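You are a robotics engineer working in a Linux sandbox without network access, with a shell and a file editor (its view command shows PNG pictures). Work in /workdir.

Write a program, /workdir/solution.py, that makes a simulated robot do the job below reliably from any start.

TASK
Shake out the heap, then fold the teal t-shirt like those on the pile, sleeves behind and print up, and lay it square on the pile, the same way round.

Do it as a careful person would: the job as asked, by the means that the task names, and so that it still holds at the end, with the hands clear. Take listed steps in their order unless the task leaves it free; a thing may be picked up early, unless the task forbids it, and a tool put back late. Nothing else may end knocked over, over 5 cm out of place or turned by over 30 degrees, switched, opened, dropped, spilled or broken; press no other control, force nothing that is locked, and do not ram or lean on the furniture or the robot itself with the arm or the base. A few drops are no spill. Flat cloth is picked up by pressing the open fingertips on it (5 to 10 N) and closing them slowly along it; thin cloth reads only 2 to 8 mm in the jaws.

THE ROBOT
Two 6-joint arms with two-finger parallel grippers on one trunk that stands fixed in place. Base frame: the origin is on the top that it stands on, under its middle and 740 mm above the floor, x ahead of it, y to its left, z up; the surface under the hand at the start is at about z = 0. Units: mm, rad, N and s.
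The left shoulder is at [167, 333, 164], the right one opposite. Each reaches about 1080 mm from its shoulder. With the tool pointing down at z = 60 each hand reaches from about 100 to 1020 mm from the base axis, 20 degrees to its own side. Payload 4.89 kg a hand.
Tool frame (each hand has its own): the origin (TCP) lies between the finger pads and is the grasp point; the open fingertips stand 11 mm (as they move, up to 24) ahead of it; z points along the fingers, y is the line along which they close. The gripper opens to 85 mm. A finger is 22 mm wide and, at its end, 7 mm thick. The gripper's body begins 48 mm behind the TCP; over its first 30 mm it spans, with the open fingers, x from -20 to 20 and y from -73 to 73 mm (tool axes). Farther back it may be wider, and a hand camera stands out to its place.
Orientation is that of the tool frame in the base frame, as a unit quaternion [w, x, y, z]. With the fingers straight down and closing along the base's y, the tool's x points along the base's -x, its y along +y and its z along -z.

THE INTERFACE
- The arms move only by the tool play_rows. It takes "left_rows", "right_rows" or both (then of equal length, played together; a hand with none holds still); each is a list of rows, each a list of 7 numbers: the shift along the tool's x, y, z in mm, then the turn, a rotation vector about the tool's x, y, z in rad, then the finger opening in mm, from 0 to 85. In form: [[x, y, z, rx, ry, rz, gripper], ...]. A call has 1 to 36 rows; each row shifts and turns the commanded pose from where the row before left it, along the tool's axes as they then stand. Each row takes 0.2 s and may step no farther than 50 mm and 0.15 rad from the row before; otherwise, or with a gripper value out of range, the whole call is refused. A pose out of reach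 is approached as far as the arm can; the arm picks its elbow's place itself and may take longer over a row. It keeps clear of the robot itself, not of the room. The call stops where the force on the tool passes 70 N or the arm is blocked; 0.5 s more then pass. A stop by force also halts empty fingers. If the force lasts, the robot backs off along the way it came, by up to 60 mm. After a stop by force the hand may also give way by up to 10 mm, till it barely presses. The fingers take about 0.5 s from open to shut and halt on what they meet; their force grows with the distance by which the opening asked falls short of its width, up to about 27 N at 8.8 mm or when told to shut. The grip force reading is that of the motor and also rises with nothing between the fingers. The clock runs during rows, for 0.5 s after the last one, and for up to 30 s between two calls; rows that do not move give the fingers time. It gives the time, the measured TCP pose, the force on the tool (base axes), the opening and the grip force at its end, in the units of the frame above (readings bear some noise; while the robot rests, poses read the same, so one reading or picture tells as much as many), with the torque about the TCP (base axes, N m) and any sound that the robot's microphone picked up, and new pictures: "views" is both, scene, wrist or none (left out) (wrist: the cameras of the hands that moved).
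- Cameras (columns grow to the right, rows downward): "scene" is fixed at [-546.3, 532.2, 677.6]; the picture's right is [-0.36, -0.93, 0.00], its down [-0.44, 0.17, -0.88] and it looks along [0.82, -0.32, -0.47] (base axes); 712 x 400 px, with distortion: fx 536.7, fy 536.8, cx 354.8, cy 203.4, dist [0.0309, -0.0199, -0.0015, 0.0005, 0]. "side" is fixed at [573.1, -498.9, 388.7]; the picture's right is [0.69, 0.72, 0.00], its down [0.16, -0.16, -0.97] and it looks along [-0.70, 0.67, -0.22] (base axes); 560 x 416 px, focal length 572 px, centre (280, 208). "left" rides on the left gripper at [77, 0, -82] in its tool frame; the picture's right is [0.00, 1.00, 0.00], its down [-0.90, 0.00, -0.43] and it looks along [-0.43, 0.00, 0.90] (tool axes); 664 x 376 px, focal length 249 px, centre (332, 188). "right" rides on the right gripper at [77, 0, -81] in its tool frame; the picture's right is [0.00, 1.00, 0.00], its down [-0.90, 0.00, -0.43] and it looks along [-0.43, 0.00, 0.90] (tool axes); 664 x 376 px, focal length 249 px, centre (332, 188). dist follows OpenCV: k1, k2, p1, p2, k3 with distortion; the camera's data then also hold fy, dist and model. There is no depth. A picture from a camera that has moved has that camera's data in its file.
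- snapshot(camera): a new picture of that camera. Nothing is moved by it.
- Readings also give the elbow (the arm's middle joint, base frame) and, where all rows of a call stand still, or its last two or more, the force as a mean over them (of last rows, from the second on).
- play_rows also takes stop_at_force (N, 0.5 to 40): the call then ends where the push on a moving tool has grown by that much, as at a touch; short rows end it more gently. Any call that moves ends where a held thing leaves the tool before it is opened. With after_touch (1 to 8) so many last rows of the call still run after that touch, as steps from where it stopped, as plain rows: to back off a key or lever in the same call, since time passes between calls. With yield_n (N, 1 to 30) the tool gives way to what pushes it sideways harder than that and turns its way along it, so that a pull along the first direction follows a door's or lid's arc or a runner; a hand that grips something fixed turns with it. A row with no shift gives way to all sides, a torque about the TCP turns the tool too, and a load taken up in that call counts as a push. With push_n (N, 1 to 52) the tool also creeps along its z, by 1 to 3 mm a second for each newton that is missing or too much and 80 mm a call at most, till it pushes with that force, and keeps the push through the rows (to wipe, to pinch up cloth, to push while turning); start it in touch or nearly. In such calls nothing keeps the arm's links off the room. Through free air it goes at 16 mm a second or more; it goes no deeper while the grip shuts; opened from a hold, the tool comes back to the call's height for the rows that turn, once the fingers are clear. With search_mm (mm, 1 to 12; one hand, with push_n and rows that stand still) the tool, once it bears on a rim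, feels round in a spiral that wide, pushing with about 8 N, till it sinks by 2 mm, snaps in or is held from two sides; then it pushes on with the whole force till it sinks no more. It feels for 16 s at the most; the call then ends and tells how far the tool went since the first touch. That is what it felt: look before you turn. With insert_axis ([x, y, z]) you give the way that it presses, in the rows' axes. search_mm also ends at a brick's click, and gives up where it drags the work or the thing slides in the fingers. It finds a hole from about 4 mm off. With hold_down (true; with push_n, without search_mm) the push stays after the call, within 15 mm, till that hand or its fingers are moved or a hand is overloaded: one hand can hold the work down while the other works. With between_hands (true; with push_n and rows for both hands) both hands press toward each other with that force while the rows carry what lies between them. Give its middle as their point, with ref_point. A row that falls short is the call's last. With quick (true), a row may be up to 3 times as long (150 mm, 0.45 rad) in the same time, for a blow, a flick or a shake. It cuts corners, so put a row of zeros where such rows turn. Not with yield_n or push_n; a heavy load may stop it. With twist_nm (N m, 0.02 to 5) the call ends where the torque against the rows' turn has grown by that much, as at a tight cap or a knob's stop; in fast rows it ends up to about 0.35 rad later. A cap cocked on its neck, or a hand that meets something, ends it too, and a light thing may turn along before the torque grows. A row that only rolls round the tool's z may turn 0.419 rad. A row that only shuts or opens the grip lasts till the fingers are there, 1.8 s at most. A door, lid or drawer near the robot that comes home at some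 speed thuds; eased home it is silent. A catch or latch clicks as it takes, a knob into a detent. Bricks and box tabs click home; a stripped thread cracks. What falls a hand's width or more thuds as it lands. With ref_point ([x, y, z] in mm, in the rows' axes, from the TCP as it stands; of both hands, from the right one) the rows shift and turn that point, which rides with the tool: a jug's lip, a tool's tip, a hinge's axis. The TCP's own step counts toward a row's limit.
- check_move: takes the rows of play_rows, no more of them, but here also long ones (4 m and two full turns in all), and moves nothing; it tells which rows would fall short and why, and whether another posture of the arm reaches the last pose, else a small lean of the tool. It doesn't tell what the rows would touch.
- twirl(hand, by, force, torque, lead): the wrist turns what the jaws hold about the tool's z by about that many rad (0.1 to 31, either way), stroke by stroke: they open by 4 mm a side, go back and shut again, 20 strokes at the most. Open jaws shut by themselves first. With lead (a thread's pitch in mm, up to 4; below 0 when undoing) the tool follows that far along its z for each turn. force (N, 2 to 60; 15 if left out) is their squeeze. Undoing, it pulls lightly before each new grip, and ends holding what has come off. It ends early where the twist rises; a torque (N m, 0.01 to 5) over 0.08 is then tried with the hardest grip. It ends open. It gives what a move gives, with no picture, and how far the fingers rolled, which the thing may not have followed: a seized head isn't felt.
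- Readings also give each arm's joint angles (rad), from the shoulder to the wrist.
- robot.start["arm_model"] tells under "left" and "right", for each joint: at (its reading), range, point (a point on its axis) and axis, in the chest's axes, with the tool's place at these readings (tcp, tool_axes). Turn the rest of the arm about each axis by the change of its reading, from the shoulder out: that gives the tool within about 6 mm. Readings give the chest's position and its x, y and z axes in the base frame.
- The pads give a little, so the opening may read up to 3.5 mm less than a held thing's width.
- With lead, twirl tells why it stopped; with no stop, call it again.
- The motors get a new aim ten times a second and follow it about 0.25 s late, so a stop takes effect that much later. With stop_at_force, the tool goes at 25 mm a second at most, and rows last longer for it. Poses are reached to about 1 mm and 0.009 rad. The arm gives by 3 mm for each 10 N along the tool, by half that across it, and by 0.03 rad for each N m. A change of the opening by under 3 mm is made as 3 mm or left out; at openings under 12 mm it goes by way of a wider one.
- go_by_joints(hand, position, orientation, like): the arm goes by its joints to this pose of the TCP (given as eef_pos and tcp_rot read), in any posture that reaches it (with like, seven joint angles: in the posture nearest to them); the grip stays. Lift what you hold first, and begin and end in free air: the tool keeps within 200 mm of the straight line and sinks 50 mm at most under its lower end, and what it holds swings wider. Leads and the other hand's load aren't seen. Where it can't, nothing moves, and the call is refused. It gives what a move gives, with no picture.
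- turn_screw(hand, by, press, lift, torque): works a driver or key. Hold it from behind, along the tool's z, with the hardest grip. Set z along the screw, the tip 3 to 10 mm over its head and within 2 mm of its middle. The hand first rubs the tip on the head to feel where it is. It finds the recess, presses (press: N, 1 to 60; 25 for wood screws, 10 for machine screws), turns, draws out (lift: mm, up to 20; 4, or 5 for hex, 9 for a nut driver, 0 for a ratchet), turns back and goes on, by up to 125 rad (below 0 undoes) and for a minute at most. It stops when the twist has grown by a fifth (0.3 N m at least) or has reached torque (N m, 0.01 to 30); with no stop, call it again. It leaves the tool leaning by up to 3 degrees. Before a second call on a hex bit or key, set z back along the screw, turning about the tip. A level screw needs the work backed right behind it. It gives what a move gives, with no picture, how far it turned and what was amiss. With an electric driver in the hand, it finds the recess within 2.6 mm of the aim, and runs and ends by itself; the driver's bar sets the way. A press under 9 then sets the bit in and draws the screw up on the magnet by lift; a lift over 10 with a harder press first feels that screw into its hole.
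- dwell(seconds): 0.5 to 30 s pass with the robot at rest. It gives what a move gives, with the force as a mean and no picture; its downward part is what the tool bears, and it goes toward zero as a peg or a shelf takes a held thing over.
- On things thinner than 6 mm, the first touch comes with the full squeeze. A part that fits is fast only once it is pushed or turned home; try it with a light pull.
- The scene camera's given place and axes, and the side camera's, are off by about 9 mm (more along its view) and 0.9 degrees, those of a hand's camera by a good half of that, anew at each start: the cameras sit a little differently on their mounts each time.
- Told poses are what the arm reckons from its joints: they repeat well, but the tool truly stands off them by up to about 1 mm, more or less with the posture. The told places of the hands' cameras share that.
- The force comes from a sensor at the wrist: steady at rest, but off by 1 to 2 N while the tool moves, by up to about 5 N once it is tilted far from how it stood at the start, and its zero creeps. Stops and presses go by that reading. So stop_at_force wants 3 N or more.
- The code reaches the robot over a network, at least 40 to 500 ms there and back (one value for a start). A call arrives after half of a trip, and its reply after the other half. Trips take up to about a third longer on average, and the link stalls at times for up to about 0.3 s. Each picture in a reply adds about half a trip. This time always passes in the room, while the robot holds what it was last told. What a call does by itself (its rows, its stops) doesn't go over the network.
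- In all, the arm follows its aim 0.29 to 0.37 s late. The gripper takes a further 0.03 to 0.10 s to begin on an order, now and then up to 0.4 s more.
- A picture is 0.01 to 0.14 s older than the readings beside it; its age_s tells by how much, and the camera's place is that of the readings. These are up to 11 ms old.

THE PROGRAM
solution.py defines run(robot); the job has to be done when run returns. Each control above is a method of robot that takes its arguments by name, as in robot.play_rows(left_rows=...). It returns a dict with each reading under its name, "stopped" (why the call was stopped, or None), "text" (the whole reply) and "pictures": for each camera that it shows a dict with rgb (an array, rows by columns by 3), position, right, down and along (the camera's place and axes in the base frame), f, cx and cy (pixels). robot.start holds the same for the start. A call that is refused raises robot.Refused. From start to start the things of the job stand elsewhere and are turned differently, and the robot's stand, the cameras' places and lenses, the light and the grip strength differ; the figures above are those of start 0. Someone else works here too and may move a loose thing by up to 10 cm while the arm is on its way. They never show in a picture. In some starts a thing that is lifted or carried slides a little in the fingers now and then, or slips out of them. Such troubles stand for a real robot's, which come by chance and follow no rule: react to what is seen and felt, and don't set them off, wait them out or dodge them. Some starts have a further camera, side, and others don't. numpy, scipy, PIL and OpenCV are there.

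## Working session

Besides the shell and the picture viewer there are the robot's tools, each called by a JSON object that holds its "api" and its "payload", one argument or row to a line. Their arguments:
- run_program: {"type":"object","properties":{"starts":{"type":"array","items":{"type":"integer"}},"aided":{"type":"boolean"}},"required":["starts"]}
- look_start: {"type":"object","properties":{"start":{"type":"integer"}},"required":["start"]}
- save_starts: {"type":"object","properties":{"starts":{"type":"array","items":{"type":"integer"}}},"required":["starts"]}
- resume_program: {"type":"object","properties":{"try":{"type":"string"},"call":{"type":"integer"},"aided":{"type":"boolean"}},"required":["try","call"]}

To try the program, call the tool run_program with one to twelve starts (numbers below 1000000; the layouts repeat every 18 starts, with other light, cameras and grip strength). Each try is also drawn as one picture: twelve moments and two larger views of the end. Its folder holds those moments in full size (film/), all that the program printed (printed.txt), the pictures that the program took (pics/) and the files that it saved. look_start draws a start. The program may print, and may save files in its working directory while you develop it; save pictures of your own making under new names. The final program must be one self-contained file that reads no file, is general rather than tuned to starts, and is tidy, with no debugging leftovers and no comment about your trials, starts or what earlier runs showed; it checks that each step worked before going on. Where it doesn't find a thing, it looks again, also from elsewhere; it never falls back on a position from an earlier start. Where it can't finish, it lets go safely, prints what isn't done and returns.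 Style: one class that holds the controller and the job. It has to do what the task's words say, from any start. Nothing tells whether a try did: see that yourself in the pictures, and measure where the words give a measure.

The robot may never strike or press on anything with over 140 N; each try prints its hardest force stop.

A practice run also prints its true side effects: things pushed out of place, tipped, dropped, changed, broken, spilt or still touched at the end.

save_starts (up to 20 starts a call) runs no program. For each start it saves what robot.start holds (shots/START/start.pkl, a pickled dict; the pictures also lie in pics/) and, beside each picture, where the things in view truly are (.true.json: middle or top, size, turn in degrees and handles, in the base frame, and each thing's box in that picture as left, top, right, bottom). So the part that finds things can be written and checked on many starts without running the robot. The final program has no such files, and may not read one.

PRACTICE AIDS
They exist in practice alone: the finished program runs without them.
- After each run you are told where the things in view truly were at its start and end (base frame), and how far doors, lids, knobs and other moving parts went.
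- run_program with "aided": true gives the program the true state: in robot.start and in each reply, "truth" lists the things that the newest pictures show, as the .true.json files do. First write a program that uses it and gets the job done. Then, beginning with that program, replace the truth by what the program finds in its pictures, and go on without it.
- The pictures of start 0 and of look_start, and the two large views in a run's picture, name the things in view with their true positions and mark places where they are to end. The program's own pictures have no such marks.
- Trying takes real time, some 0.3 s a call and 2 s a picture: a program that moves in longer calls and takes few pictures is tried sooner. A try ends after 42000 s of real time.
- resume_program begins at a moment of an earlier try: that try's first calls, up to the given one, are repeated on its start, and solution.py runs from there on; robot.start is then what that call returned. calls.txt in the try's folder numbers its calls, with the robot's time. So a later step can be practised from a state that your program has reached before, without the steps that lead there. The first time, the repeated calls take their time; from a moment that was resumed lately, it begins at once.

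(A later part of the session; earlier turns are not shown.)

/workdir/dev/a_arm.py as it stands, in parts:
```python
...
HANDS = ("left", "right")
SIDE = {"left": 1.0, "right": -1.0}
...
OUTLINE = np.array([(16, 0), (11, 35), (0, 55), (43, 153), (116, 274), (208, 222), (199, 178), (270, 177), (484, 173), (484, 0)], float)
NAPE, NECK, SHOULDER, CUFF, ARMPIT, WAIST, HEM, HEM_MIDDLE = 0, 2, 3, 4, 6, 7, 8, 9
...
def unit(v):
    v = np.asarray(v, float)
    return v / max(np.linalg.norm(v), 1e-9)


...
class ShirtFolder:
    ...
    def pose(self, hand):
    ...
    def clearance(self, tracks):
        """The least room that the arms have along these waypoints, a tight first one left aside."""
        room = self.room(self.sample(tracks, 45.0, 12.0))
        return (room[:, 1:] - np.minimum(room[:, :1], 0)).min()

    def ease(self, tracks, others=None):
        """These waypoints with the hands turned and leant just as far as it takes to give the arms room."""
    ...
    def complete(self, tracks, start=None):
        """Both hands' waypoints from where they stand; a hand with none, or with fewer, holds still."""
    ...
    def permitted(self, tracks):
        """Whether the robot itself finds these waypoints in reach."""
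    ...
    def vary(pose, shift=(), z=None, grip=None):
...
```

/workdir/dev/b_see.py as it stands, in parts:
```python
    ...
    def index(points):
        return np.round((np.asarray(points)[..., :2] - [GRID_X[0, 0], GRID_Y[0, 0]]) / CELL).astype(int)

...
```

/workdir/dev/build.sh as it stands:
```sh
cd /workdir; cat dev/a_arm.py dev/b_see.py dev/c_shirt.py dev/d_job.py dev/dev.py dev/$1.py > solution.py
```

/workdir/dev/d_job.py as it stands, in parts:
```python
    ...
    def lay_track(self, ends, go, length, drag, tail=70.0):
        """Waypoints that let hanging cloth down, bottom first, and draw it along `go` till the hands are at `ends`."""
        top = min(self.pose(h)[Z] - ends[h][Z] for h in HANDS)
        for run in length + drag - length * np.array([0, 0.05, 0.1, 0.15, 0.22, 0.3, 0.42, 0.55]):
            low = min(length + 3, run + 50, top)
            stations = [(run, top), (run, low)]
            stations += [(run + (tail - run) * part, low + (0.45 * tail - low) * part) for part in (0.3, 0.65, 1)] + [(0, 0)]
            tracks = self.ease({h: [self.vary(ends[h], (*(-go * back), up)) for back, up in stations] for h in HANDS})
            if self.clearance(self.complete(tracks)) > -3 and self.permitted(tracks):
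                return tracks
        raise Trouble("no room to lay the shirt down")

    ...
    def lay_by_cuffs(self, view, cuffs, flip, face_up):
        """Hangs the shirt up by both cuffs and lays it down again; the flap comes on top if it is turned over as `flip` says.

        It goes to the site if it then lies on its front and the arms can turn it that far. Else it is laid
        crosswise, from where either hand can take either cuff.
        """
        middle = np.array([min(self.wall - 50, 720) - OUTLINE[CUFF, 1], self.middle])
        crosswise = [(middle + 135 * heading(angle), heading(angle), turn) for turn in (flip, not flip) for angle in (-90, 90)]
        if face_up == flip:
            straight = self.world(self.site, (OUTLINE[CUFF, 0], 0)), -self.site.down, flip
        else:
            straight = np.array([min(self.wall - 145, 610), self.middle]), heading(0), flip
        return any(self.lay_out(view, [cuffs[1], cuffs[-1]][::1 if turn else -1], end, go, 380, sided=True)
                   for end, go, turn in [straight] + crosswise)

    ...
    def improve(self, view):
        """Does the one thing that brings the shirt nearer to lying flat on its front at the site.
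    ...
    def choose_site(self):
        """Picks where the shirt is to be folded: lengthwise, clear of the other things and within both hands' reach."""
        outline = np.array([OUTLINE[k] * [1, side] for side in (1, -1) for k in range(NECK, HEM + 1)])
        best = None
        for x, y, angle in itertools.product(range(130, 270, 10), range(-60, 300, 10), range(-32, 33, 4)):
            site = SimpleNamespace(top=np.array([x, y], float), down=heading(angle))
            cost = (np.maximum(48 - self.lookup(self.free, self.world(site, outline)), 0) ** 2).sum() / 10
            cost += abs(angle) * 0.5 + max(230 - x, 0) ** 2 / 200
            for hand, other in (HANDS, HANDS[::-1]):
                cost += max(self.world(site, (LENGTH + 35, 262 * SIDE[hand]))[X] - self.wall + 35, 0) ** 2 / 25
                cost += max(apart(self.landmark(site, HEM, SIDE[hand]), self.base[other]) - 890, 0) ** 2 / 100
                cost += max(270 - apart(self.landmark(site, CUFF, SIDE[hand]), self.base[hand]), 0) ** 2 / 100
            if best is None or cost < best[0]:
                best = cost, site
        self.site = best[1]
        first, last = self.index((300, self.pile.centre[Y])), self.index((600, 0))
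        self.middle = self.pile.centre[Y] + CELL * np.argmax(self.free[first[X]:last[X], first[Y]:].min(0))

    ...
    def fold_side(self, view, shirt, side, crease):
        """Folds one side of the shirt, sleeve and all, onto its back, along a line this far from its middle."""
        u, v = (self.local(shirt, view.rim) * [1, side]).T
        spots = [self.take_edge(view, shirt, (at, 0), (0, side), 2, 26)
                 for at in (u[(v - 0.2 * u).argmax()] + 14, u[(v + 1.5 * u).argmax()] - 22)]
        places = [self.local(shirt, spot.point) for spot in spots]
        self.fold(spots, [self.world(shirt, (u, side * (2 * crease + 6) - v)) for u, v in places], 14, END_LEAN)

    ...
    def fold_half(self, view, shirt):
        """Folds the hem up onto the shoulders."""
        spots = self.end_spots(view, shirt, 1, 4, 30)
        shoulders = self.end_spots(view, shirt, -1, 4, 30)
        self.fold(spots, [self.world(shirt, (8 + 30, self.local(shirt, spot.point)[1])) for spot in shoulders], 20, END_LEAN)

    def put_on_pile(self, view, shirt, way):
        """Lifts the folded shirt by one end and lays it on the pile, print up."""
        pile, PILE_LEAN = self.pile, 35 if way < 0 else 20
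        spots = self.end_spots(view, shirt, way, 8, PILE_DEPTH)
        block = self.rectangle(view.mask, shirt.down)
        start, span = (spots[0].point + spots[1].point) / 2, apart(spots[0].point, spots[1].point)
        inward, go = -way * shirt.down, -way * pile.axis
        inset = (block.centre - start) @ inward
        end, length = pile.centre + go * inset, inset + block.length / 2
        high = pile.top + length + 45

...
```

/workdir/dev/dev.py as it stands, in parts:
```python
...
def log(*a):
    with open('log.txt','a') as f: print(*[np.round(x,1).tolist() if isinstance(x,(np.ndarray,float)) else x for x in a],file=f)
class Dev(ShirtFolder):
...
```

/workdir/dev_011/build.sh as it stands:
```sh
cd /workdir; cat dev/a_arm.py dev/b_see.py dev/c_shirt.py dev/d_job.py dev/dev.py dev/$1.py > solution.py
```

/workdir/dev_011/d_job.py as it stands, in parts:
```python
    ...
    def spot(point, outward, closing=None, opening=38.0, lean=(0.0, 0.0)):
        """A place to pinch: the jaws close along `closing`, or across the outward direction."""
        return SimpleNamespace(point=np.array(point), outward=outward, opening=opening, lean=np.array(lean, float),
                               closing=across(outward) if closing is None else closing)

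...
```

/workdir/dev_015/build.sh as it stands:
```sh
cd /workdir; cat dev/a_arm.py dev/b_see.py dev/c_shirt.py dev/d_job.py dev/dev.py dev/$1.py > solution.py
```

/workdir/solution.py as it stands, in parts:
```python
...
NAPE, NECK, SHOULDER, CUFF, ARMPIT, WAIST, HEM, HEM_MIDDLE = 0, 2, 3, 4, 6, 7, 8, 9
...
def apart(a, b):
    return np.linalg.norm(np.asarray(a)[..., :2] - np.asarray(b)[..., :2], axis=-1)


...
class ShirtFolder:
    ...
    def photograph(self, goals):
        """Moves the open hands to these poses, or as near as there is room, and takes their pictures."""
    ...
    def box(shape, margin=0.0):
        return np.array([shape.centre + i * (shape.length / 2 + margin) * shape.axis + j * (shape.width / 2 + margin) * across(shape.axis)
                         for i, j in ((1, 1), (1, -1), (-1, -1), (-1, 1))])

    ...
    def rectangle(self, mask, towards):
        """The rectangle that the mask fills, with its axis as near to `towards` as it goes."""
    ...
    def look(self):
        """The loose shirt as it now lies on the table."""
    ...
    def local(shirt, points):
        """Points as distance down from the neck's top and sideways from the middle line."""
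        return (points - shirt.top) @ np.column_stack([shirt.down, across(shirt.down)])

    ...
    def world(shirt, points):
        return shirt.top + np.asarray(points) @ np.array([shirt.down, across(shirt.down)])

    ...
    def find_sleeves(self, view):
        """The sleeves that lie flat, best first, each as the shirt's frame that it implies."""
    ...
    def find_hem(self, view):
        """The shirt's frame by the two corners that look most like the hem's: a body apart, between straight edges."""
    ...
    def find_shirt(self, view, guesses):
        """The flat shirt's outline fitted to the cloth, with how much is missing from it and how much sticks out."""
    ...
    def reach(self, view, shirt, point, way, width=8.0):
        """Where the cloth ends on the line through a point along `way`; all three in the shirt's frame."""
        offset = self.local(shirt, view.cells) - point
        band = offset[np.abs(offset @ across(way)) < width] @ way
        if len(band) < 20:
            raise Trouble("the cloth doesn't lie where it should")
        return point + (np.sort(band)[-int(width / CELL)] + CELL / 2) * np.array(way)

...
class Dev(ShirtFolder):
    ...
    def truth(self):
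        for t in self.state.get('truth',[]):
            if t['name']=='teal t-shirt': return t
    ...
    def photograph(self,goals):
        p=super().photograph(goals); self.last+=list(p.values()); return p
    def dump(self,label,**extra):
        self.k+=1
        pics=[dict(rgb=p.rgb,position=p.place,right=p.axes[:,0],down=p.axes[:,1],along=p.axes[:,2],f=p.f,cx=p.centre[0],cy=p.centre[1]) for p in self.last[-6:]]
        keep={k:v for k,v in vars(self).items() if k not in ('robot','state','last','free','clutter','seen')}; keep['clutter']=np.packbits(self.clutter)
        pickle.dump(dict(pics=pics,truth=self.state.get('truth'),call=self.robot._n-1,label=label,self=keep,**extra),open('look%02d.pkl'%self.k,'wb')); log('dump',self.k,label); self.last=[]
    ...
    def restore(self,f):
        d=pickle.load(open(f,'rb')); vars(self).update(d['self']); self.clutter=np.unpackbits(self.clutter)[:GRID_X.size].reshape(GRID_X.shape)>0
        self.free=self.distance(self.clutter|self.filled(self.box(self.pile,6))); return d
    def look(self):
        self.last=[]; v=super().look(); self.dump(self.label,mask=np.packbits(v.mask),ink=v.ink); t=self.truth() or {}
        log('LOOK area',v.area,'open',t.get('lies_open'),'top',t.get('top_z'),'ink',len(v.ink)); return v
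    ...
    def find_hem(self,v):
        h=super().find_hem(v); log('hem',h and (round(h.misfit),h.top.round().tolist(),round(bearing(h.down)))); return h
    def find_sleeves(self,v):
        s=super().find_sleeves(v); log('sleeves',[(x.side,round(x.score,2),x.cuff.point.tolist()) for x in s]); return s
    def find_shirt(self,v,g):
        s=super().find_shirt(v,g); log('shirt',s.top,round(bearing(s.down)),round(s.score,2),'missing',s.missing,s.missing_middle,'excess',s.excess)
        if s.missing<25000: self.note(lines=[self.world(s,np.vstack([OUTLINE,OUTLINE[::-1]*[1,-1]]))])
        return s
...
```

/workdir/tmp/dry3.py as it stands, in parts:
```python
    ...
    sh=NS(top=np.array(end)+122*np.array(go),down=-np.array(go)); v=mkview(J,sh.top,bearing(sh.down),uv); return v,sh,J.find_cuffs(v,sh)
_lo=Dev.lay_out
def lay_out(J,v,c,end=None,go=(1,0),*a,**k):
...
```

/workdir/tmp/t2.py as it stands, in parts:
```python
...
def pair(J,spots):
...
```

```bash
cd /workdir; grep -h -B1 -A0 "^run" runs/015_start*/log.txt >/dev/null; python3 - <<'E'
import re,glob,numpy as np
for f in sorted(glob.glob('/workdir/runs/015_start*/log.txt')):
    L=open(f).read().split('\n'); on=False; out=[]
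    for l in L:
        if l.startswith('>>'): on='cuffs' in l
        if on and l.startswith('#') and 'touch' in l or (on and l.startswith('#') and 'force' in l.split('l:')[0]):
            m=re.findall(r'[lr]:\[([^\]]*)\]',l); a,b=[np.array(eval('['+x+']')) for x in m]
            if a[2]>300: out.append(round(np.linalg.norm(a[:2]-b[:2])))
    print(f[14:-8],out,end=' ')
E
python3 - <<'E'
p='/workdir/dev/d_job.py'; s=open(p).read()
old=s[s.index("        top = min(self.pose(h)[Z] - ends[h][Z] for h in HANDS)"):s.index("            if self.clearance(self.complete(tracks)) > -3 and self.permitted(tracks):\n                return tracks")]
new='''        top, inward = min(self.pose(h)[Z] - ends[h][Z] for h in HANDS), unit(ends["right"][:2] - ends["left"][:2])
        for short, slack in sorted(itertools.product((0, 0.04, 0.08, 0.13, 0.2, 0.3, 0.45), (0, 12, 30, 60)), key=lambda pair: 250 * pair[0] + pair[1]):
            run = length + drag - length * short
            low = min(length + 3, run + 50, top)
            stations = [(run, top), (run, low)]
            stations += [(run + (tail - run) * part, low + (0.45 * tail - low) * part) for part in (0.3, 0.65, 1)] + [(0, 0)]
            tracks = self.ease({h: [self.vary(ends[h], (*(SIDE[h] * slack * inward - go * back), up)) for back, up in stations] for h in HANDS})
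'''
s=s.replace(old,new)
s=s.replace("outline = np.array([OUTLINE[k] * [1, side] for side in (1, -1) for k in range(NECK, HEM + 1)])","outline = np.array([np.multiply(point, [1, side]) for side in (1, -1) for point in (*OUTLINE[NECK:HEM + 1], (200, 250))])")
open(p,'w').write(s)
p='/workdir/tmp/dry3.py'; s=open(p).read()
s=s.replace("_lo=Dev.lay_out","Dev.stretch=lambda J,line:550\n_lo=Dev.lay_out"); open(p,'w').write(s)
E
sh dev/build.sh x1
(python3 tmp/dry3.py kac 5,0,4,7,1,2,3,6 > tmp/o1 2>&1 & python3 tmp/dry3.py kac 8,9,10,11,14,15,17 > tmp/o2 2>&1; wait); cat tmp/o1 tmp/o2 | sed 's/ [lr][lr]0\/0//g'
```

```text
015_start0 [] 015_start1 [496] 015_start10 [551] 015_start11 [457, 516] 015_start2 [567, 542] 015_start3 [545, 512] 015_start4 [554] 015_start5 [502] 015_start6 [512] 015_start7 [555, 561] 015_start8 [549] 015_start9 [543] 
s 5 site [180. 120.] -24 free 46 95 AK:>2/0 go156[420] unfold:>6/9 AF:>0/0 go0[420] unfold:>5/8 >site:>2/0 go156[420] BK:>4/2 go-90[420] >site:>2/0 go156[420] BF:>2/3 go-90[420] unfold:>19/22 >site:>2/0 go156[420]
s 0 site [160. 200.] -24 free 25 96 AK:>2/0 go156[390] unfold:>8/1 AF:>1/0 go0[405] unfold:>2/6 >site:>1/0 go156[390] BK: rl0/12>3/6 go-90[390] >site:>1/0 go156[390] BF:>3/4 go-90[390] unfold:>16/22 >site:>3/1 go156[390]
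s 4 site [180. 140.] -28 free 48 96 AK:>2/0 go152[420] unfold:>8/6 AF:>0/0 go0[420] unfold:>5/5 >site:>1/0 go152[405] BK:>4/5 go-90[420] >site:>2/0 go152[420] BF:>5/2 go-90[420] unfold:>20/18 >site:>2/0 go152[420]
s 7 site [180. 220.] -20 free 54 74 AK:>2/0 go160[420] unfold:>9/9 AF:>0/0 go0[405] unfold:>5/7 >site:>2/0 go160[420] BK:>3/1 go-90[344] >site:>2/0 go160[420] BF:>4/29 go-90[344] unfold:>17/23 >site:>2/0 go160[420]
s 1 site [180. 190.] -16 free 60 54 AK:>2/0 go164[420] unfold:>7/13 AF:>0/0 go0[420] unfold:>5/5 >site:>1/0 go164[420] BK:>3/1 go-90[371] >site:>2/0 go164[420] BF:>5/3 go-90[371] unfold:>22/20 >site:>1/0 go164[420]
s 2 site [160. 120.] -16 free 42 134 AK:>1/0 go164[420] unfold:>13/11 AF:>4/0 go0[420] unfold:>6/5 >site:>1/0 go164[420] BK:>3/5 go-90[420] >site:>1/0 go164[420] BF:>8/4 go-90[420] unfold:>14/17 >site:>1/0 go164[420]
s 3 site [140. 240.] -28 free 44 140 AK:>0/0 go152[405] unfold:>15/7 AF:>1/0 go0[420] unfold:>4/3 >site:>1/0 go152[405] BK:>4/2 go-90[371] >site:>2/1 go152[405] BF:>3/4 go-90[344] unfold:>22/17 >site:>1/1 go152[405]
s 6 site [180. 160.] -32 free 53 97 AK:>2/0 go148[420] unfold:>3/18 AF:>0/0 go0[420] unfold:>5/8 >site:>5/0 go148[420] BK:>4/2 go-90[420] >site:>2/0 go148[420] BF:>1/8 go-90[420] unfold:>15/21 >site:>2/0 go148[420]

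s 8 site [210.  70.] -4 free 56 44 AK:>1/0 go176[420] unfold:>18/17 AF:>0/0 go0[420] unfold:>8/5 >site:>1/0 go176[420] BK:>3/5 go-90[420] >site:>1/0 go176[420] BF:>0/5 go-90[420] unfold:>21/18 >site:>1/0 go176[420]
s 9 site [200.  90.] -8 free 46 48 AK:>1/0 go172[420] unfold:>22/20 AF:>0/0 go0[420] unfold:>5/8 >site:>2/0 go172[420] BK:>3/2 go-90[420] >site:>2/0 go172[420] BF:>3/4 go-90[420] unfold:>14/20 >site:>1/0 go172[420]
s 10 site [200. -60.] 28 free 144 34 AK:>8/0 go-152[390] unfold:>17/16 AF:>0/0 go0[420] unfold:>4/6 >site:>9/0 go-152[390] BK:>6/8 go-90[420] >site:>9/0 go-152[390] BF:>3/3 go-90[420] unfold:>21/21 >site:>9/0 go-152[390]
s 11 site [180. 180.] -16 free 92 50 AK:>2/0 go164[420] unfold:>6/15 AF:>0/0 go0[420] unfold:>5/5 >site:>1/0 go164[420] BK:>2/4 go-90[371] >site:>2/0 go164[420] BF:>5/19 go-90[371] unfold:>16/22 >site:>2/0 go164[420]
s 14 site [190. 290.] -32 free 38 63 AK:>0/0 go148[405] unfold:>25/11 AF:>0/0 go0[420] unfold:>6/5 >site:>1/7 go148[405] BK:>0/0 go-90[306] >site:>2/6 go148[405] BF:>5/3 go-90[306] unfold:>12/25 >site:>3/4 go148[405]
s 15 site [190.  60.] -12 free 41 75 AK:>0/0 go168[420] unfold:>17/16 AF:>1/16 go0[420] unfold:>5/10 >site:>0/0 go168[420] BK:>0/3 go-90[420] >site:>0/0 go168[420] BF:>6/3 go-90[420] unfold:>19/8 >site:>0/0 go168[420]
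s 17 site [180. 210.] -20 free 50 71 AK:>2/0 go160[420] unfold:>15/9 AF:>0/0 go0[420] unfold:>11/5 >site:>2/0 go160[420] BK:>4/1 go-90[371] >site:>2/0 go160[420] BF:>4/3 go-90[371] unfold:>15/15 >site:>2/0 go160[420]
```

```bash
cd /workdir; python3 - <<'E'
p='/workdir/dev/d_job.py'; s=open(p).read()
old='''            tracks = self.ease({h: [self.vary(ends[h], (*(SIDE[h] * slack * inward - go * back), up)) for back, up in stations] for h in HANDS})
'''
new='''            tracks = {h: [self.vary(ends[h], (*(SIDE[h] * slack * inward - go * back), up)) for back, up in stations] for h in HANDS}
            for hand, track in tracks.items():
                for pose in track[:-1]:
                    pose[:2] += SIDE[hand] * inward * max(210 - apart(pose, self.base[hand]), 0)
            tracks = self.ease(tracks)
'''
assert old in s; s=s.replace(old,new); open(p,'w').write(s)
E
sh dev/build.sh x1
(python3 tmp/dry3.py c 7,14,3,1 > tmp/o1 2>&1 & python3 tmp/dry3.py fbp 10,2,5,0,6 > tmp/o2 2>&1; wait); cat tmp/o1 tmp/o2 | sed 's/ [lr][lr]0\/0//g'
cat > dev/x2.py <<'E'
def run(robot):
    J=Dev(robot); J.restore('/workdir/runs/015_start2/look04.pkl'); J.story=[]; J.choose_site()
    try:
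        for i in range(4):
            v=J.look()
            if J.label=='unfold' or J.improve(v): break
        sl,h=J.find_sleeves(v),J.find_hem(v); J.find_shirt(v,sl+[h]*bool(h))
    except Trouble as e: print('TROUBLE',e); log('TROUBLE',str(e))
    except Exception: log(traceback.format_exc()); print('CRASH')
    print(*J.story)
E
cat dev/x1.py | sed -n '1,2p' > dev/x3.py; cat dev/x2.py >> dev/x3.py; sh dev/build.sh x3; tail -12 solution.py
```

```text
s 7 site [180. 220.] -20 free 54 74 BK:>2/6 go-90[356] >site:>2/0 go160[420] BF:>2/0 go-90[356] unfold:>20/15 >site:>2/0 go160[420]
s 14 site [190. 290.] -32 free 38 63 BK:>1/4 go-90[318] >site:>3/6 go148[405] BF:>3/0 go-90[318] unfold:>16/20 >site:>0/6 go148[405]
s 3 site [140. 240.] -28 free 44 140 BK:>6/6 go-90[389] >site:>2/1 go152[405] BF:>2/4 go-90[363] unfold:>15/25 >site:>1/1 go152[405]
s 1 site [180. 190.] -16 free 60 54 BK:>3/6 go-90[382] >site:>2/0 go164[420] BF:>8/2 go-90[382] unfold:>18/20 >site:>2/0 go164[420]

s 10 site [200. -60.] 28 free 144 34 fold+1: lr22/0>10/12 fold-1:>11/11 half:>11/11 pile-1:>24/37[214] pile+1:>21/21[217]
s 2 site [160. 120.] -16 free 42 134 fold+1:>11/12 fold-1:>12/12 half:>12/10 pile-1: lr12/0>24/37[215] pile+1:>19/10[218]
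s 5 site [180. 120.] -24 free 46 95 fold+1:>11/11 fold-1:>13/12 half:>7/12 pile-1: lr12/0>35/35[215] pile+1:>8/15[218]
s 0 site [160. 200.] -24 free 25 96 fold+1:>11/12 fold-1: lr0/22>11/11 half:>7/8 pile-1:NO pile+1:>15/14[218]
s 6 site [180. 160.] -32 free 53 97 fold+1:>11/11 fold-1:>12/11 half:>6/9 pile-1:NO pile+1:>12/23[218]
CROSS=(90,-90); CROSS_SHIFT=120; UNFOLD_PULL=15; UNFOLD_DROP=10; UNFOLD_LEAN=20
ROUNDS=9; WIPE=(13,20)[START%2]; END_LEAN=(12,25)[START//2%2]; HELD_END=(-1,-1,1)[START%3]; PILE_DEPTH=36; PILE_LEAN=35 if HELD_END<0 else 15; PILE_WIPE=22
def run(robot):
    J=Dev(robot); J.restore('/workdir/runs/015_start2/look04.pkl'); J.story=[]; J.choose_site()
    try:
        for i in range(4):
            v=J.look()
            if J.label=='unfold' or J.improve(v): break
        sl,h=J.find_sleeves(v),J.find_hem(v); J.find_shirt(v,sl+[h]*bool(h))
    except Trouble as e: print('TROUBLE',e); log('TROUBLE',str(e))
    except Exception: log(traceback.format_exc()); print('CRASH')
    print(*J.story)
```

{"api": "resume_program", "payload": {
  "try": "015_start2",
  "call": 38,
  "aided": true
}}

```text
start 2: the program ran to its end; ended at 129 s after 20 calls; force stops 0; side effects: none; picture: runs/016_start2/film.png
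truly, at the start (base frame, mm): teal t-shirt middle [194.0, 60.0, 35.0], its own corners (two of the hem, then the upper outer ends) [[113.0, 65.0, 2.0], [189.0, 83.0, 1.0], [211.0, -38.0, 1.0], [133.0, 133.0, 3.0]], the middle of its top edge [285.0, 7.0, 2.0], 17% lying open; boxed spool middle [660.0, 852.0, 315.0], turned 0.0 degrees; boxed spool middle [490.0, 850.0, 315.0], turned 0.0 degrees; boxed spool middle [405.0, 857.0, 315.0], turned 0.0 degrees; folded teal t-shirt middle [429.0, -318.0, 52.0], turned -101.0 degrees; folded teal t-shirt middle [438.0, -329.0, 31.0], turned -99.0 degrees; washing tub middle [394.0, 498.0, 30.0], turned -7.0 degrees; boxed spool middle [320.0, 853.0, 315.0], turned 0.0 degrees; folded teal t-shirt middle [433.0, -323.0, 10.0], turned -102.0 degrees
truly, at the end (base frame, mm): teal t-shirt middle [329.0, 74.0, 3.0], its own corners (two of the hem, then the upper outer ends) [[621.0, 172.0, 2.0], [514.0, -157.0, 16.0], [155.0, -144.0, 8.0], [277.0, 359.0, 7.0]], the middle of its top edge [125.0, 122.0, 2.0], 95% lying open
cuffs unfold
```

```bash
cd /workdir; cut -c1-260 runs/016_start2/log.txt; python3 dev/looks.py tmp/a.png 3 1.3 runs/016_start2 && echo ok
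```

```text
#1 t=88.9 w=917  l:[449.9,230.7,489.6,-0.2,-9.4,-0.3] F[0.2,0.3,-0.6] M[-0.02,0.09,0.01] g85.3 r:[450.5,-48.1,490,-0.1,-9.1,-0.2] F[0.2,0,-0.1] M[-0.01,0.03,-0.05] g85.3
   T [[391,310,5],[372,-29,7],[681,-161,9],[640,355,4]] [555,82,2] 0.7 40.0
dump 5 open
LOOK area 129412.0 open 0.7 top 40.0 ink 1818
sleeves []
hem (17, [867.0, 114.0], 177)
shirt [858.9, 104.4] 176 0.4 missing 53272.0 33492.0 excess 2192.0
flap ([0.04, 0.03], [[151.0, 90.0], [166.0, -90.0], [292.0, 90.0], [289.0, -90.0]]) up True
>> lay_by_cuffs
PINCH ('right', [694, -152, 0, 97, 0, 0, 0]) ('left', [661, 350, 0, 94, 0, 0, 0])
#3 t=91.7 w=923  l:[662.7,351.1,20.9,93.8,0.2,0.0] F[0,0.1,0.2] M[-0.02,0.02,0.01] g37.4 r:[691.8,-148.4,18.6,97.1,-0.4,0.5] F[-0.1,0.3,0.6] M[-0.06,-0.04,-0.01] g37.4
   T [[391,310,5],[372,-29,7],[681,-161,9],[640,355,4]] [555,82,2] 0.7 39.0
#4 t=93.7 w=945 stopped in row 5 (left hand): the force  l:[661.7,350,1.6,93.8,0.2,-0.1] F[-0.2,0.2,2.1] M[-0.02,0.06,0.03] g37.4 r:[694,-151.6,0.4,97.1,0.1,0.4] F[0.3,0.1,2.0] M[-0.07,0.08,-0.03] g37.4
   T [[391,310,5],[372,-29,7],[684,-160,8],[637,357,0]] [555,82,2] 0.7 39.0
#5 t=96.0 w=991  l:[661,350.6,2.3,93.4,-0.2,-0.1] F[-1.4,0.2,6.8] M[-0.07,0.08,0.01] g4.0 r:[694.1,-151.4,1.6,97.2,0,-0.2] F[-0.9,1.7,6.8] M[0.01,0.05,-0.04] g6.5
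   T [[391,310,6],[373,-29,7],[694,-159,9],[655,359,0]] [556,83,2] 0.7 40.0
#6 t=98.8 w=1045  l:[518.2,283.9,506.9,74.2,0.2,0.6] F[0.1,0.4,-0.8] M[-0.13,0.05,-0.01] g3.6 r:[380.5,-196.5,507.9,74.8,-0,-0.2] F[0,0.2,0.5] M[-0.01,-0.01,-0.01] g4.3
   T [[446,230,170],[356,-101,174],[378,-203,516],[517,293,499]] [433,39,379] 0.2 526.0
#7 t=101.0 w=1086 stopped in row 5 (left hand): the force  l:[525.8,310.4,506.2,74.1,-0,0.3] F[-0.3,-1.9,-0.4] M[-0.09,0.07,0.03] g3.6 r:[373.2,-221.8,507.3,74.8,-0,-0.2] F[0.8,2.5,0.9] M[-0.04,0.02,0.0] g4.3
   T [[476,213,186],[391,-115,192],[371,-228,515],[523,315,498]] [445,38,415] 0.1 525.0
#8 t=102.6 w=1114  l:[525.7,309.9,505.4,74.1,0,0.3] F[-0.7,-2.5,-1.1] M[0.01,0.03,0.01] g3.6 r:[373,-221.7,507.6,74.8,0.1,-0.1] F[0.5,2.8,0.0] M[-0.09,-0.03,-0.01] g4.3
   T [[477,211,184],[398,-118,191],[371,-228,515],[524,315,497]] [446,37,414] 0.1 526.0
run 420 of 380
#10 t=107.2 w=1191  l:[356.9,348.6,13.5,73,1.6,-0.2] F[-0.1,-0.7,-0.6] M[-0.11,0.03,0.01] g3.6 r:[206.4,-175.1,12.7,74,0.1,-0.2] F[0.8,1.1,1.3] M[0.05,0.03,0.0] g4.3
   T [[629,167,2],[525,-160,16],[204,-181,21],[362,352,4]] [370,54,6] 0.7 35.0
#11 t=109.0 w=1216  l:[348,360.2,58.6,73,1.6,-0.2] F[0.1,0,-0.9] M[0.01,0.02,-0.03] g29.5 r:[192.9,-179.3,57.3,74,0.1,-0.2] F[0,0.3,0.4] M[-0.06,0.01,-0.05] g30.2
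   T [[629,167,2],[521,-160,16],[204,-159,6],[372,338,4]] [373,57,6] 0.7 25.0
#12 t=111.0 w=1220  l:[452.7,231.5,489.2,0.3,-9.2,-0.3] F[-0.4,0,-0.4] M[-0.01,-0.03,-0.02] g85.3 r:[450.3,-47.9,489.9,0.2,-9.1,-0.1] F[-0.1,-0.6,-0.3] M[0.06,-0.01,-0.06] g85.3
   T [[629,167,2],[521,-160,16],[204,-159,6],[372,338,4]] [373,57,6] 0.7 25.0
dump 6 cuffs
LOOK area 132156.0 open 0.7 top 25.0 ink 0
sleeves []
hem (15, [119.0, 148.0], -17)
shirt [122.9, 141.7] -17 0.4 missing 48200.0 30108.0 excess 644.0
flap ([0.25, 0.27], [[139.0, 90.0], [140.0, -90.0], [256.0, 90.0], [265.0, -90.0]]) up False
>> unfold
PINCH ('left', [363, 166, 0, -107, 0, 0, 0]) ('right', [318, -9, 0, 73, 0, 0, 0])
#14 t=114.0 w=1223  l:[376,163.6,27.1,-106.9,-0.2,0.3] F[0,0.1,0.1] M[0.02,0.04,0.01] g28.1 r:[331.4,-12.3,26.3,73.2,0,0.0] F[0,0.3,0.9] M[-0.07,0.01,-0.03] g27.7
   T [[629,167,2],[521,-160,16],[204,-159,6],[372,338,4]] [373,57,6] 0.7 25.0
#15 t=115.8 w=1254  l:[376.4,161.7,4.3,-106.9,0.2,0.1] F[0.2,1,2.4] M[-0.03,0.06,0.0] g28.4 r:[331.6,-12.2,4.4,73.2,0,0.0] F[-0.2,-0.3,2.6] M[0,-0.02,-0.02] g28.1
   T [[629,167,2],[521,-160,16],[204,-159,6],[372,338,4]] [373,57,6] 0.7 25.0
#16 t=118.2 w=1335  l:[364.7,165.2,4.3,-106.8,0,-0.3] F[1.4,-2,7.8] M[0,0.1,0.01] g6.5 r:[319.3,-8.7,4.8,73.2,0,0.3] F[1.5,1,5.9] M[-0.05,0.03,-0.06] g6.5
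   T [[626,169,2],[519,-158,16],[203,-161,6],[375,337,4]] [360,57,13] 0.7 32.0
#17 t=122.3 w=1453  l:[176.7,221.9,7.7,-106.9,3.7,11.3] F[0.2,-0.1,1.4] M[-0.02,-0.04,0.01] g2.2 r:[118,50.9,7.9,79.8,-0.9,4.9] F[0.6,0.8,2.2] M[-0.11,-0.08,-0.01] g6.5
   T [[621,172,2],[514,-157,16],[156,-144,8],[277,358,9]] [146,111,18] 0.9 26.0
#18 t=125.0 w=1496  l:[164.9,224.8,52.5,-106.9,3.7,11.3] F[-0.4,0.1,-1.0] M[0.01,-0.03,0.02] g28.1 r:[105.7,54.3,52.9,79.8,-0.9,4.9] F[0.2,0.9,0.2] M[-0.12,0.03,-0.03] g32.4
   T [[621,172,2],[514,-157,16],[155,-144,8],[277,359,7]] [125,122,2] 1.0 22.0
#19 t=127.3 w=1498  l:[448.7,231.4,491,-0.2,-8.9,-0.1] F[-0.5,0.5,-0.5] M[-0.1,-0.03,0.0] g85.3 r:[449.5,-47.7,490.2,0.1,-8.9,0.1] F[-0.8,0.4,0.1] M[-0.07,-0.1,-0.03] g85.3
   T [[621,172,2],[514,-157,16],[155,-144,8],[277,359,7]] [125,122,2] 1.0 22.0
#20 t=128.7 w=1501  l:[340.4,280.6,489.7,0.4,-23.7,-0.2] F[0.1,-0.1,0.0] M[0.03,0.04,-0.02] g85.3 r:[340,-99,490.5,0.2,-23.9,-0.4] F[0.1,0.5,-0.6] M[-0.05,0.09,-0.03] g85.3
   T [[621,172,2],[514,-157,16],[155,-144,8],[277,359,7]] [125,122,2] 1.0 22.0
dump 7 unfold
LOOK area 178404.0 open 1.0 top 22.0 ink 0
sleeves [(1, np.float64(0.81), [290.0, 366.0]), (-1, np.float64(0.71), [152.0, -152.0])]
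hem (16, [111.0, 147.0], -17)
shirt [116.0, 141.6] -16 0.6 missing 2484.0 132.0 excess 52.0
ok
```

View /workdir/tmp/a.png

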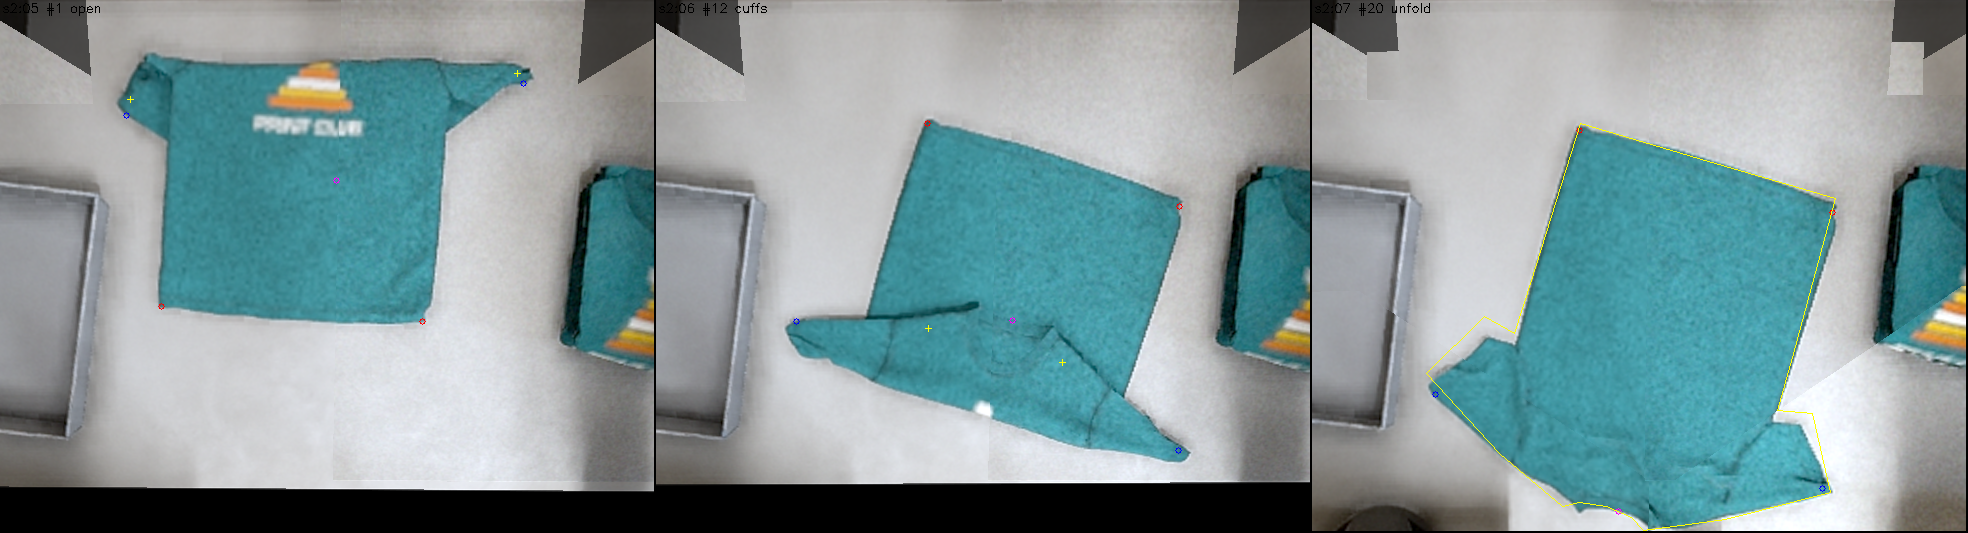

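```bash
cd /workdir; tail -3 runs/016_start2/calls.txt; python3 - <<'E'
p='/workdir/dev/d_job.py'; s=open(p).read()
s=s.replace("straight = self.world(self.site, (OUTLINE[CUFF, 0], 0)), -self.site.down, flip","straight = self.world(self.site, (138, 0)), -self.site.down, flip")
s=s.replace("end, go, 380, sided=True)","end, go, 365, sided=True)")
s=s.replace("self.world(shirt, (8 + 30, self.local(shirt, spot.point)[1]))","self.world(shirt, (HEM_AIM + 30, self.local(shirt, spot.point)[1]))")
s=s.replace("pile, PILE_LEAN = self.pile, 35 if way < 0 else 20","pile = self.pile")
open(p,'w').write(s)
E
cat > dev/x3.py <<'E'
UNFOLD_PULL=15; UNFOLD_DROP=10; UNFOLD_LEAN=20
ROUNDS=9; WIPE=16; END_LEAN=20; HELD_END=1; PILE_DEPTH=36; PILE_LEAN=20; PILE_WIPE=22; HEM_AIM=-6; CREASE=97
def endlook(J):
    p=J.pile; J.last=[]
    J.photograph({"right": (p.centre[X] + 90, p.centre[Y], 330, 0, -18, 0),"left": (p.centre[X] + 115, p.centre[Y] + 330, 330, 0, -18, -20)}); J.dump('end',lines=[J.box(p)])
    t=J.truth(); P=SimpleNamespace(top=p.centre,down=p.axis); log('END',t, 'neck',J.local(P,np.array(t['neck'][:2])))
def finish(J,view,shirt):
    for side in (1,-1):
        J.fold_side(view,shirt,side,CREASE); view=J.look()
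        log('edges',*[round(J.reach(view,shirt,np.array([u,0]),np.array([0,side]))[1]) for u in (40,120,240,350,450)])
    J.fold_half(view,shirt); view=J.look(); b=J.rectangle(view.mask,shirt.down); log('block',b.length,b.width,round(b.fill,2),J.local(shirt,np.array(J.truth()['own_corners'])[:,:2]),J.local(shirt,np.array(J.truth()['neck'][:2])))
    J.put_on_pile(view,shirt,HELD_END); endlook(J)
def run(robot):
    J=Dev(robot); J.restore('/workdir/runs/016_start2/look07.pkl'); J.story=[]
    try:
        v=J.look(); sl,h=J.find_sleeves(v),J.find_hem(v); finish(J,v,J.find_shirt(v,sl+[h]*bool(h)))
    except Trouble as e: print('TROUBLE',e); log('TROUBLE',str(e))
    except Exception: log(traceback.format_exc()); print('CRASH')
    print(*J.story)
E
sh dev/build.sh x3; python3 -c "import ast;ast.parse(open('solution.py').read())"
```

```text
56 125.0 s play_rows
57 127.3 s play_rows
58 128.7 s play_rows
```

{"api": "resume_program", "payload": {
  "try": "016_start2",
  "call": 58,
  "aided": true
}}

```text
start 2: the program ran to its end; ended at 164 s after 18 calls; force stops 0; side effects: none; picture: runs/017_start2/film.png
truly, at the start (base frame, mm): teal t-shirt middle [194.0, 60.0, 35.0], its own corners (two of the hem, then the upper outer ends) [[113.0, 65.0, 2.0], [189.0, 83.0, 1.0], [211.0, -38.0, 1.0], [133.0, 133.0, 3.0]], the middle of its top edge [285.0, 7.0, 2.0], 17% lying open; boxed spool middle [660.0, 852.0, 315.0], turned 0.0 degrees; boxed spool middle [490.0, 850.0, 315.0], turned 0.0 degrees; boxed spool middle [405.0, 857.0, 315.0], turned 0.0 degrees; folded teal t-shirt middle [429.0, -318.0, 52.0], turned -101.0 degrees; folded teal t-shirt middle [438.0, -329.0, 31.0], turned -99.0 degrees; washing tub middle [394.0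, 498.0, 30.0], turned -7.0 degrees; boxed spool middle [320.0, 853.0, 315.0], turned 0.0 degrees; folded teal t-shirt middle [433.0, -323.0, 10.0], turned -102.0 degrees
truly, at the end (base frame, mm): teal t-shirt middle [332.0, 75.0, 7.0], its own corners (two of the hem, then the upper outer ends) [[584.0, 49.0, 10.0], [558.0, -30.0, 16.0], [231.0, 144.0, 27.0], [200.0, 75.0, 16.0]], the middle of its top edge [125.0, 124.0, 2.0], 53% lying open; folded teal t-shirt middle [429.0, -318.0, 52.0], turned -101.0 degrees; folded teal t-shirt middle [438.0, -329.0, 31.0], turned -99.0 degrees; folded teal t-shirt middle [433.0, -323.0, 10.0], turned -102.0 degrees; washing tub middle [395.0, 502.0, 30.0], turned -8.0 degrees
TROUBLE a hand fell short
fold fold
```

```bash
cd /workdir; grep -v "   T" runs/017_start2/log.txt | cut -c1-250 | tail -22; python3 dev/looks.py tmp/a.png 3 1.3 runs/017_start2 && echo ok
```

```text
>> fold_side
PINCH ('left', [285, 336, 0, -16, -6, 2, 0]) ('right', [597, 158, 0, -16, 0, 0, 0])
#4 t=135.0 w=630  l:[286.1,353.5,24.8,-16,-6.9,0.2] F[-0.2,0.7,0.0] M[-0.11,-0.01,0.02] g33.1 r:[595.4,174.7,20.7,-16,-1.1,-1.5] F[0.3,0.4,0.8] M[-0.07,0.04,-0.01] g32.4
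#5 t=136.5 w=647 stopped in row 5 (left hand): the force  l:[287.7,352.8,13.1,-16.5,-6.4,0.1] F[-0.4,-0.1,-0.5] M[0.01,-0.02,-0.02] g33.1 r:[599.1,174.5,10.1,-16,-0.6,-1.5] F[-0.2,0.5,-0.4] M[-0.1,-0.02,-0.04] g32.8
#6 t=137.9 w=668  l:[289.7,351.8,2.4,-16,-5.7,0.5] F[-0.4,0.1,1.5] M[-0.03,0.01,0.01] g33.1 r:[601.1,173.9,1.8,-16,-0.6,-1.5] F[-1,0.2,4.4] M[-0.08,-0.02,-0.05] g32.8
#7 t=140.3 w=725  l:[286.8,338.2,2.8,-15.8,-7.2,-4.4] F[0.6,1.1,5.1] M[-0.03,-0.01,0.0] g2.9 r:[598.8,159.8,2.5,-16,-1.3,-5.7] F[0.7,1.2,5.7] M[-0.11,0.01,-0.05] g2.5
#8 t=144.2 w=835  l:[208.9,78.6,12.1,-16.2,5.3,19.1] F[-0.2,0.7,0.4] M[-0.1,0.01,0.01] g2.9 r:[568.7,62.7,11.9,-16,5.5,18.6] F[-0.2,0.5,1.3] M[-0.1,0.02,0.0] g2.5
#9 t=146.0 w=864  l:[205,63.6,61.5,-16.2,5.4,19.0] F[0,0.3,-1.0] M[-0.02,0.03,0.01] g28.8 r:[564.1,46.7,60.9,-16.1,5.4,19.0] F[0.4,0.5,0.5] M[-0.1,0.05,-0.01] g28.4
#10 t=147.9 w=867  l:[451.2,228.3,490.4,-0.1,-9.1,0.2] F[-0.3,-0.5,-0.2] M[0.04,-0.03,-0.01] g85.0 r:[448.9,-48.3,490.4,-0.3,-8.7,0.1] F[-0.2,0.4,0.0] M[-0.06,0,-0.06] g85.3
#11 t=149.2 w=868  l:[339.8,281.1,490.1,0.2,-23.9,-0.0] F[-0.1,0.2,-0.8] M[-0.02,0.06,-0.01] g85.0 r:[340.6,-99.7,490.4,0.4,-24.1,-0.2] F[0.5,0.9,-0.8] M[-0.11,0.13,0.02] g85.3
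dump 9 fold
LOOK area 137948.0 open 0.7 top 26.0 ink 0
edges 97 101 102 104 109
>> fold_side
PINCH ('right', [177, -124, 0, -16, 0, 0, 0]) ('left', [511, -132, 0, -16, 0, 0, 0])
#13 t=152.2 w=872  l:[503.1,-148.7,22.4,-16.3,0,1.6] F[0,0.2,-0.2] M[-0.03,0.01,0.01] g32.4 r:[172.4,-139.3,23.3,-16.1,0.2,1.5] F[0.5,0.6,0.5] M[-0.09,0.06,-0.03] g33.5
#14 t=154.2 w=911 stopped in row 5 (right hand): the force l:[507.5,-148.1,1.9,-16.3,0.7,1.4] F[-0.9,-0.2,1.2] M[0.03,-0.07,0.01] g32.8 r:[172.8,-139.2,1.7,-16.1,0.2,1.6] F[-0.1,-0.4,3.2] M[-0.01,-0.03,-0.02] g33.5
#15 t=156.6 w=993  l:[511.5,-134.3,2.2,-15.8,1.7,5.9] F[0.6,-1.1,5.3] M[0.03,-0.03,0.0] g2.9 r:[177.3,-126.2,2.6,-16.1,2.1,5.6] F[0.6,-1.1,5.5] M[0.01,0.1,-0.03] g2.5
#16 t=160.5 w=1111  l:[539,-32.9,11.1,-16.2,-5.7,-19.0] F[0.4,0,0.2] M[-0.02,0.07,-0.04] g2.5 r:[251.8,138.1,13.2,-16.2,-5.7,-19.0] F[0.1,-1.2,1.5] M[0.18,0.01,-0.06] g2.5
#17 t=162.3 w=1147  l:[543.5,-17.3,59.8,-16.2,-5.7,-19.0] F[0.6,-0.5,-0.9] M[0,0.09,-0.07] g28.4 r:[257.2,153.8,62.8,-16.2,-5.6,-18.9] F[0.3,0.3,0.2] M[-0.06,0.06,-0.08] g28.4
#18 t=163.5 w=1149  l:[539.8,-6.7,165.1,-15.6,-5.9,-18.5] F[0.7,-0.5,-0.5] M[0.04,0.08,-0.05] g42.5 r:[256.2,154.1,150.7,-16.2,-5.6,-18.9] F[-0.1,-0.1,0.5] M[-0.01,0,-0.06] g28.4 left hand out of reach, approached as far as the arm can: row 2 (row 2:
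TROUBLE a hand fell short
ok
```

```bash
cd /workdir; tail -3 runs/017_start2/log.txt | cut -c1-600; tail -2 runs/017_start2/calls.txt; cat dev/fake.py
```

```text
#18 t=163.5 w=1149  l:[539.8,-6.7,165.1,-15.6,-5.9,-18.5] F[0.7,-0.5,-0.5] M[0.04,0.08,-0.05] g42.5 r:[256.2,154.1,150.7,-16.2,-5.6,-18.9] F[-0.1,-0.1,0.5] M[-0.01,0,-0.06] g28.4 left hand out of reach, approached as far as the arm can: row 2 (row 2: the arm would meet the other arm; short by 89.0 mm and 0.087 rad)
   T [[584,49,10],[558,-30,16],[231,144,27],[200,75,16]] [125,124,2] 0.5 30.0
TROUBLE a hand fell short
75 162.3 s play_rows
76 163.5 s play_rows
"""Kinematic stand-in for the robot: no cloth; replays given pictures."""
import numpy as np, pickle, sys
from scipy.spatial.transform import Rotation as Rot
sys.path.insert(0,'/workdir/dev')
import kin
class Fake:
    class Refused(Exception): pass
    def __init__(s,start=0,looks=None):
        s.start=pickle.load(open(f'/workdir/shots/{start}/start.pkl','rb')); s.st=dict(s.start); s._n=1; s.looks=looks or []; s.t=0
        s.q={h:np.array(s.start[h+'_joint angles'])[kin.IDX] for h in ('left','right')}
    def play_rows(s,left_rows=None,right_rows=None,views='none',quick=False,**kw):
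        s._n+=1; st=dict(s.st); st['stopped']=None; st['text']=''
        for h,rows in (('left',left_rows),('right',right_rows)):
            if rows is None: continue
            assert len(rows)<=36
            w,x,y,z=st[h+'_tcp_rot']; R=Rot.from_quat([x,y,z,w]).as_matrix(); p=np.array(st[h+'_eef_pos'],float)
            for k,r in enumerate(rows):
                assert np.linalg.norm(r[:3])<=(150 if quick else 50) and np.linalg.norm(r[3:6])<=(.45 if quick else .15),(r,quick)
                assert not(quick and 'push_n' in kw)
                p=p+R@r[:3]; R=R@Rot.from_rotvec(r[3:6]).as_matrix()
                s.q[h],e=kin.ik(h,p,R,s.q[h])
                if e>3: print('   IK FAIL',h,p.round(),e)
                if 'stop_at_force' in kw and abs(r[2])<1 and k>=3: break
            x,y,z,w=Rot.from_matrix(R).as_quat(); st[h+'_tcp_rot']=[w,x,y,z]; st[h+'_eef_pos']=p.tolist(); st[h+'_grip_width']=max(rows[-1][6],4.)
            st[h+'_joint angles']=np.insert(s.q[h],2,0).tolist(); n=len(rows)
        s.t+=n*.2+.8; st['time_s']=s.t
        if views!='none' and s.looks:
            L=s.looks.pop(0) if len(s.looks)>1 else s.looks[0]; st['pictures']=L['pictures']; st['truth']=L['truth']
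        s.st=st; return st
    def check_move(s,**k): return {}
```

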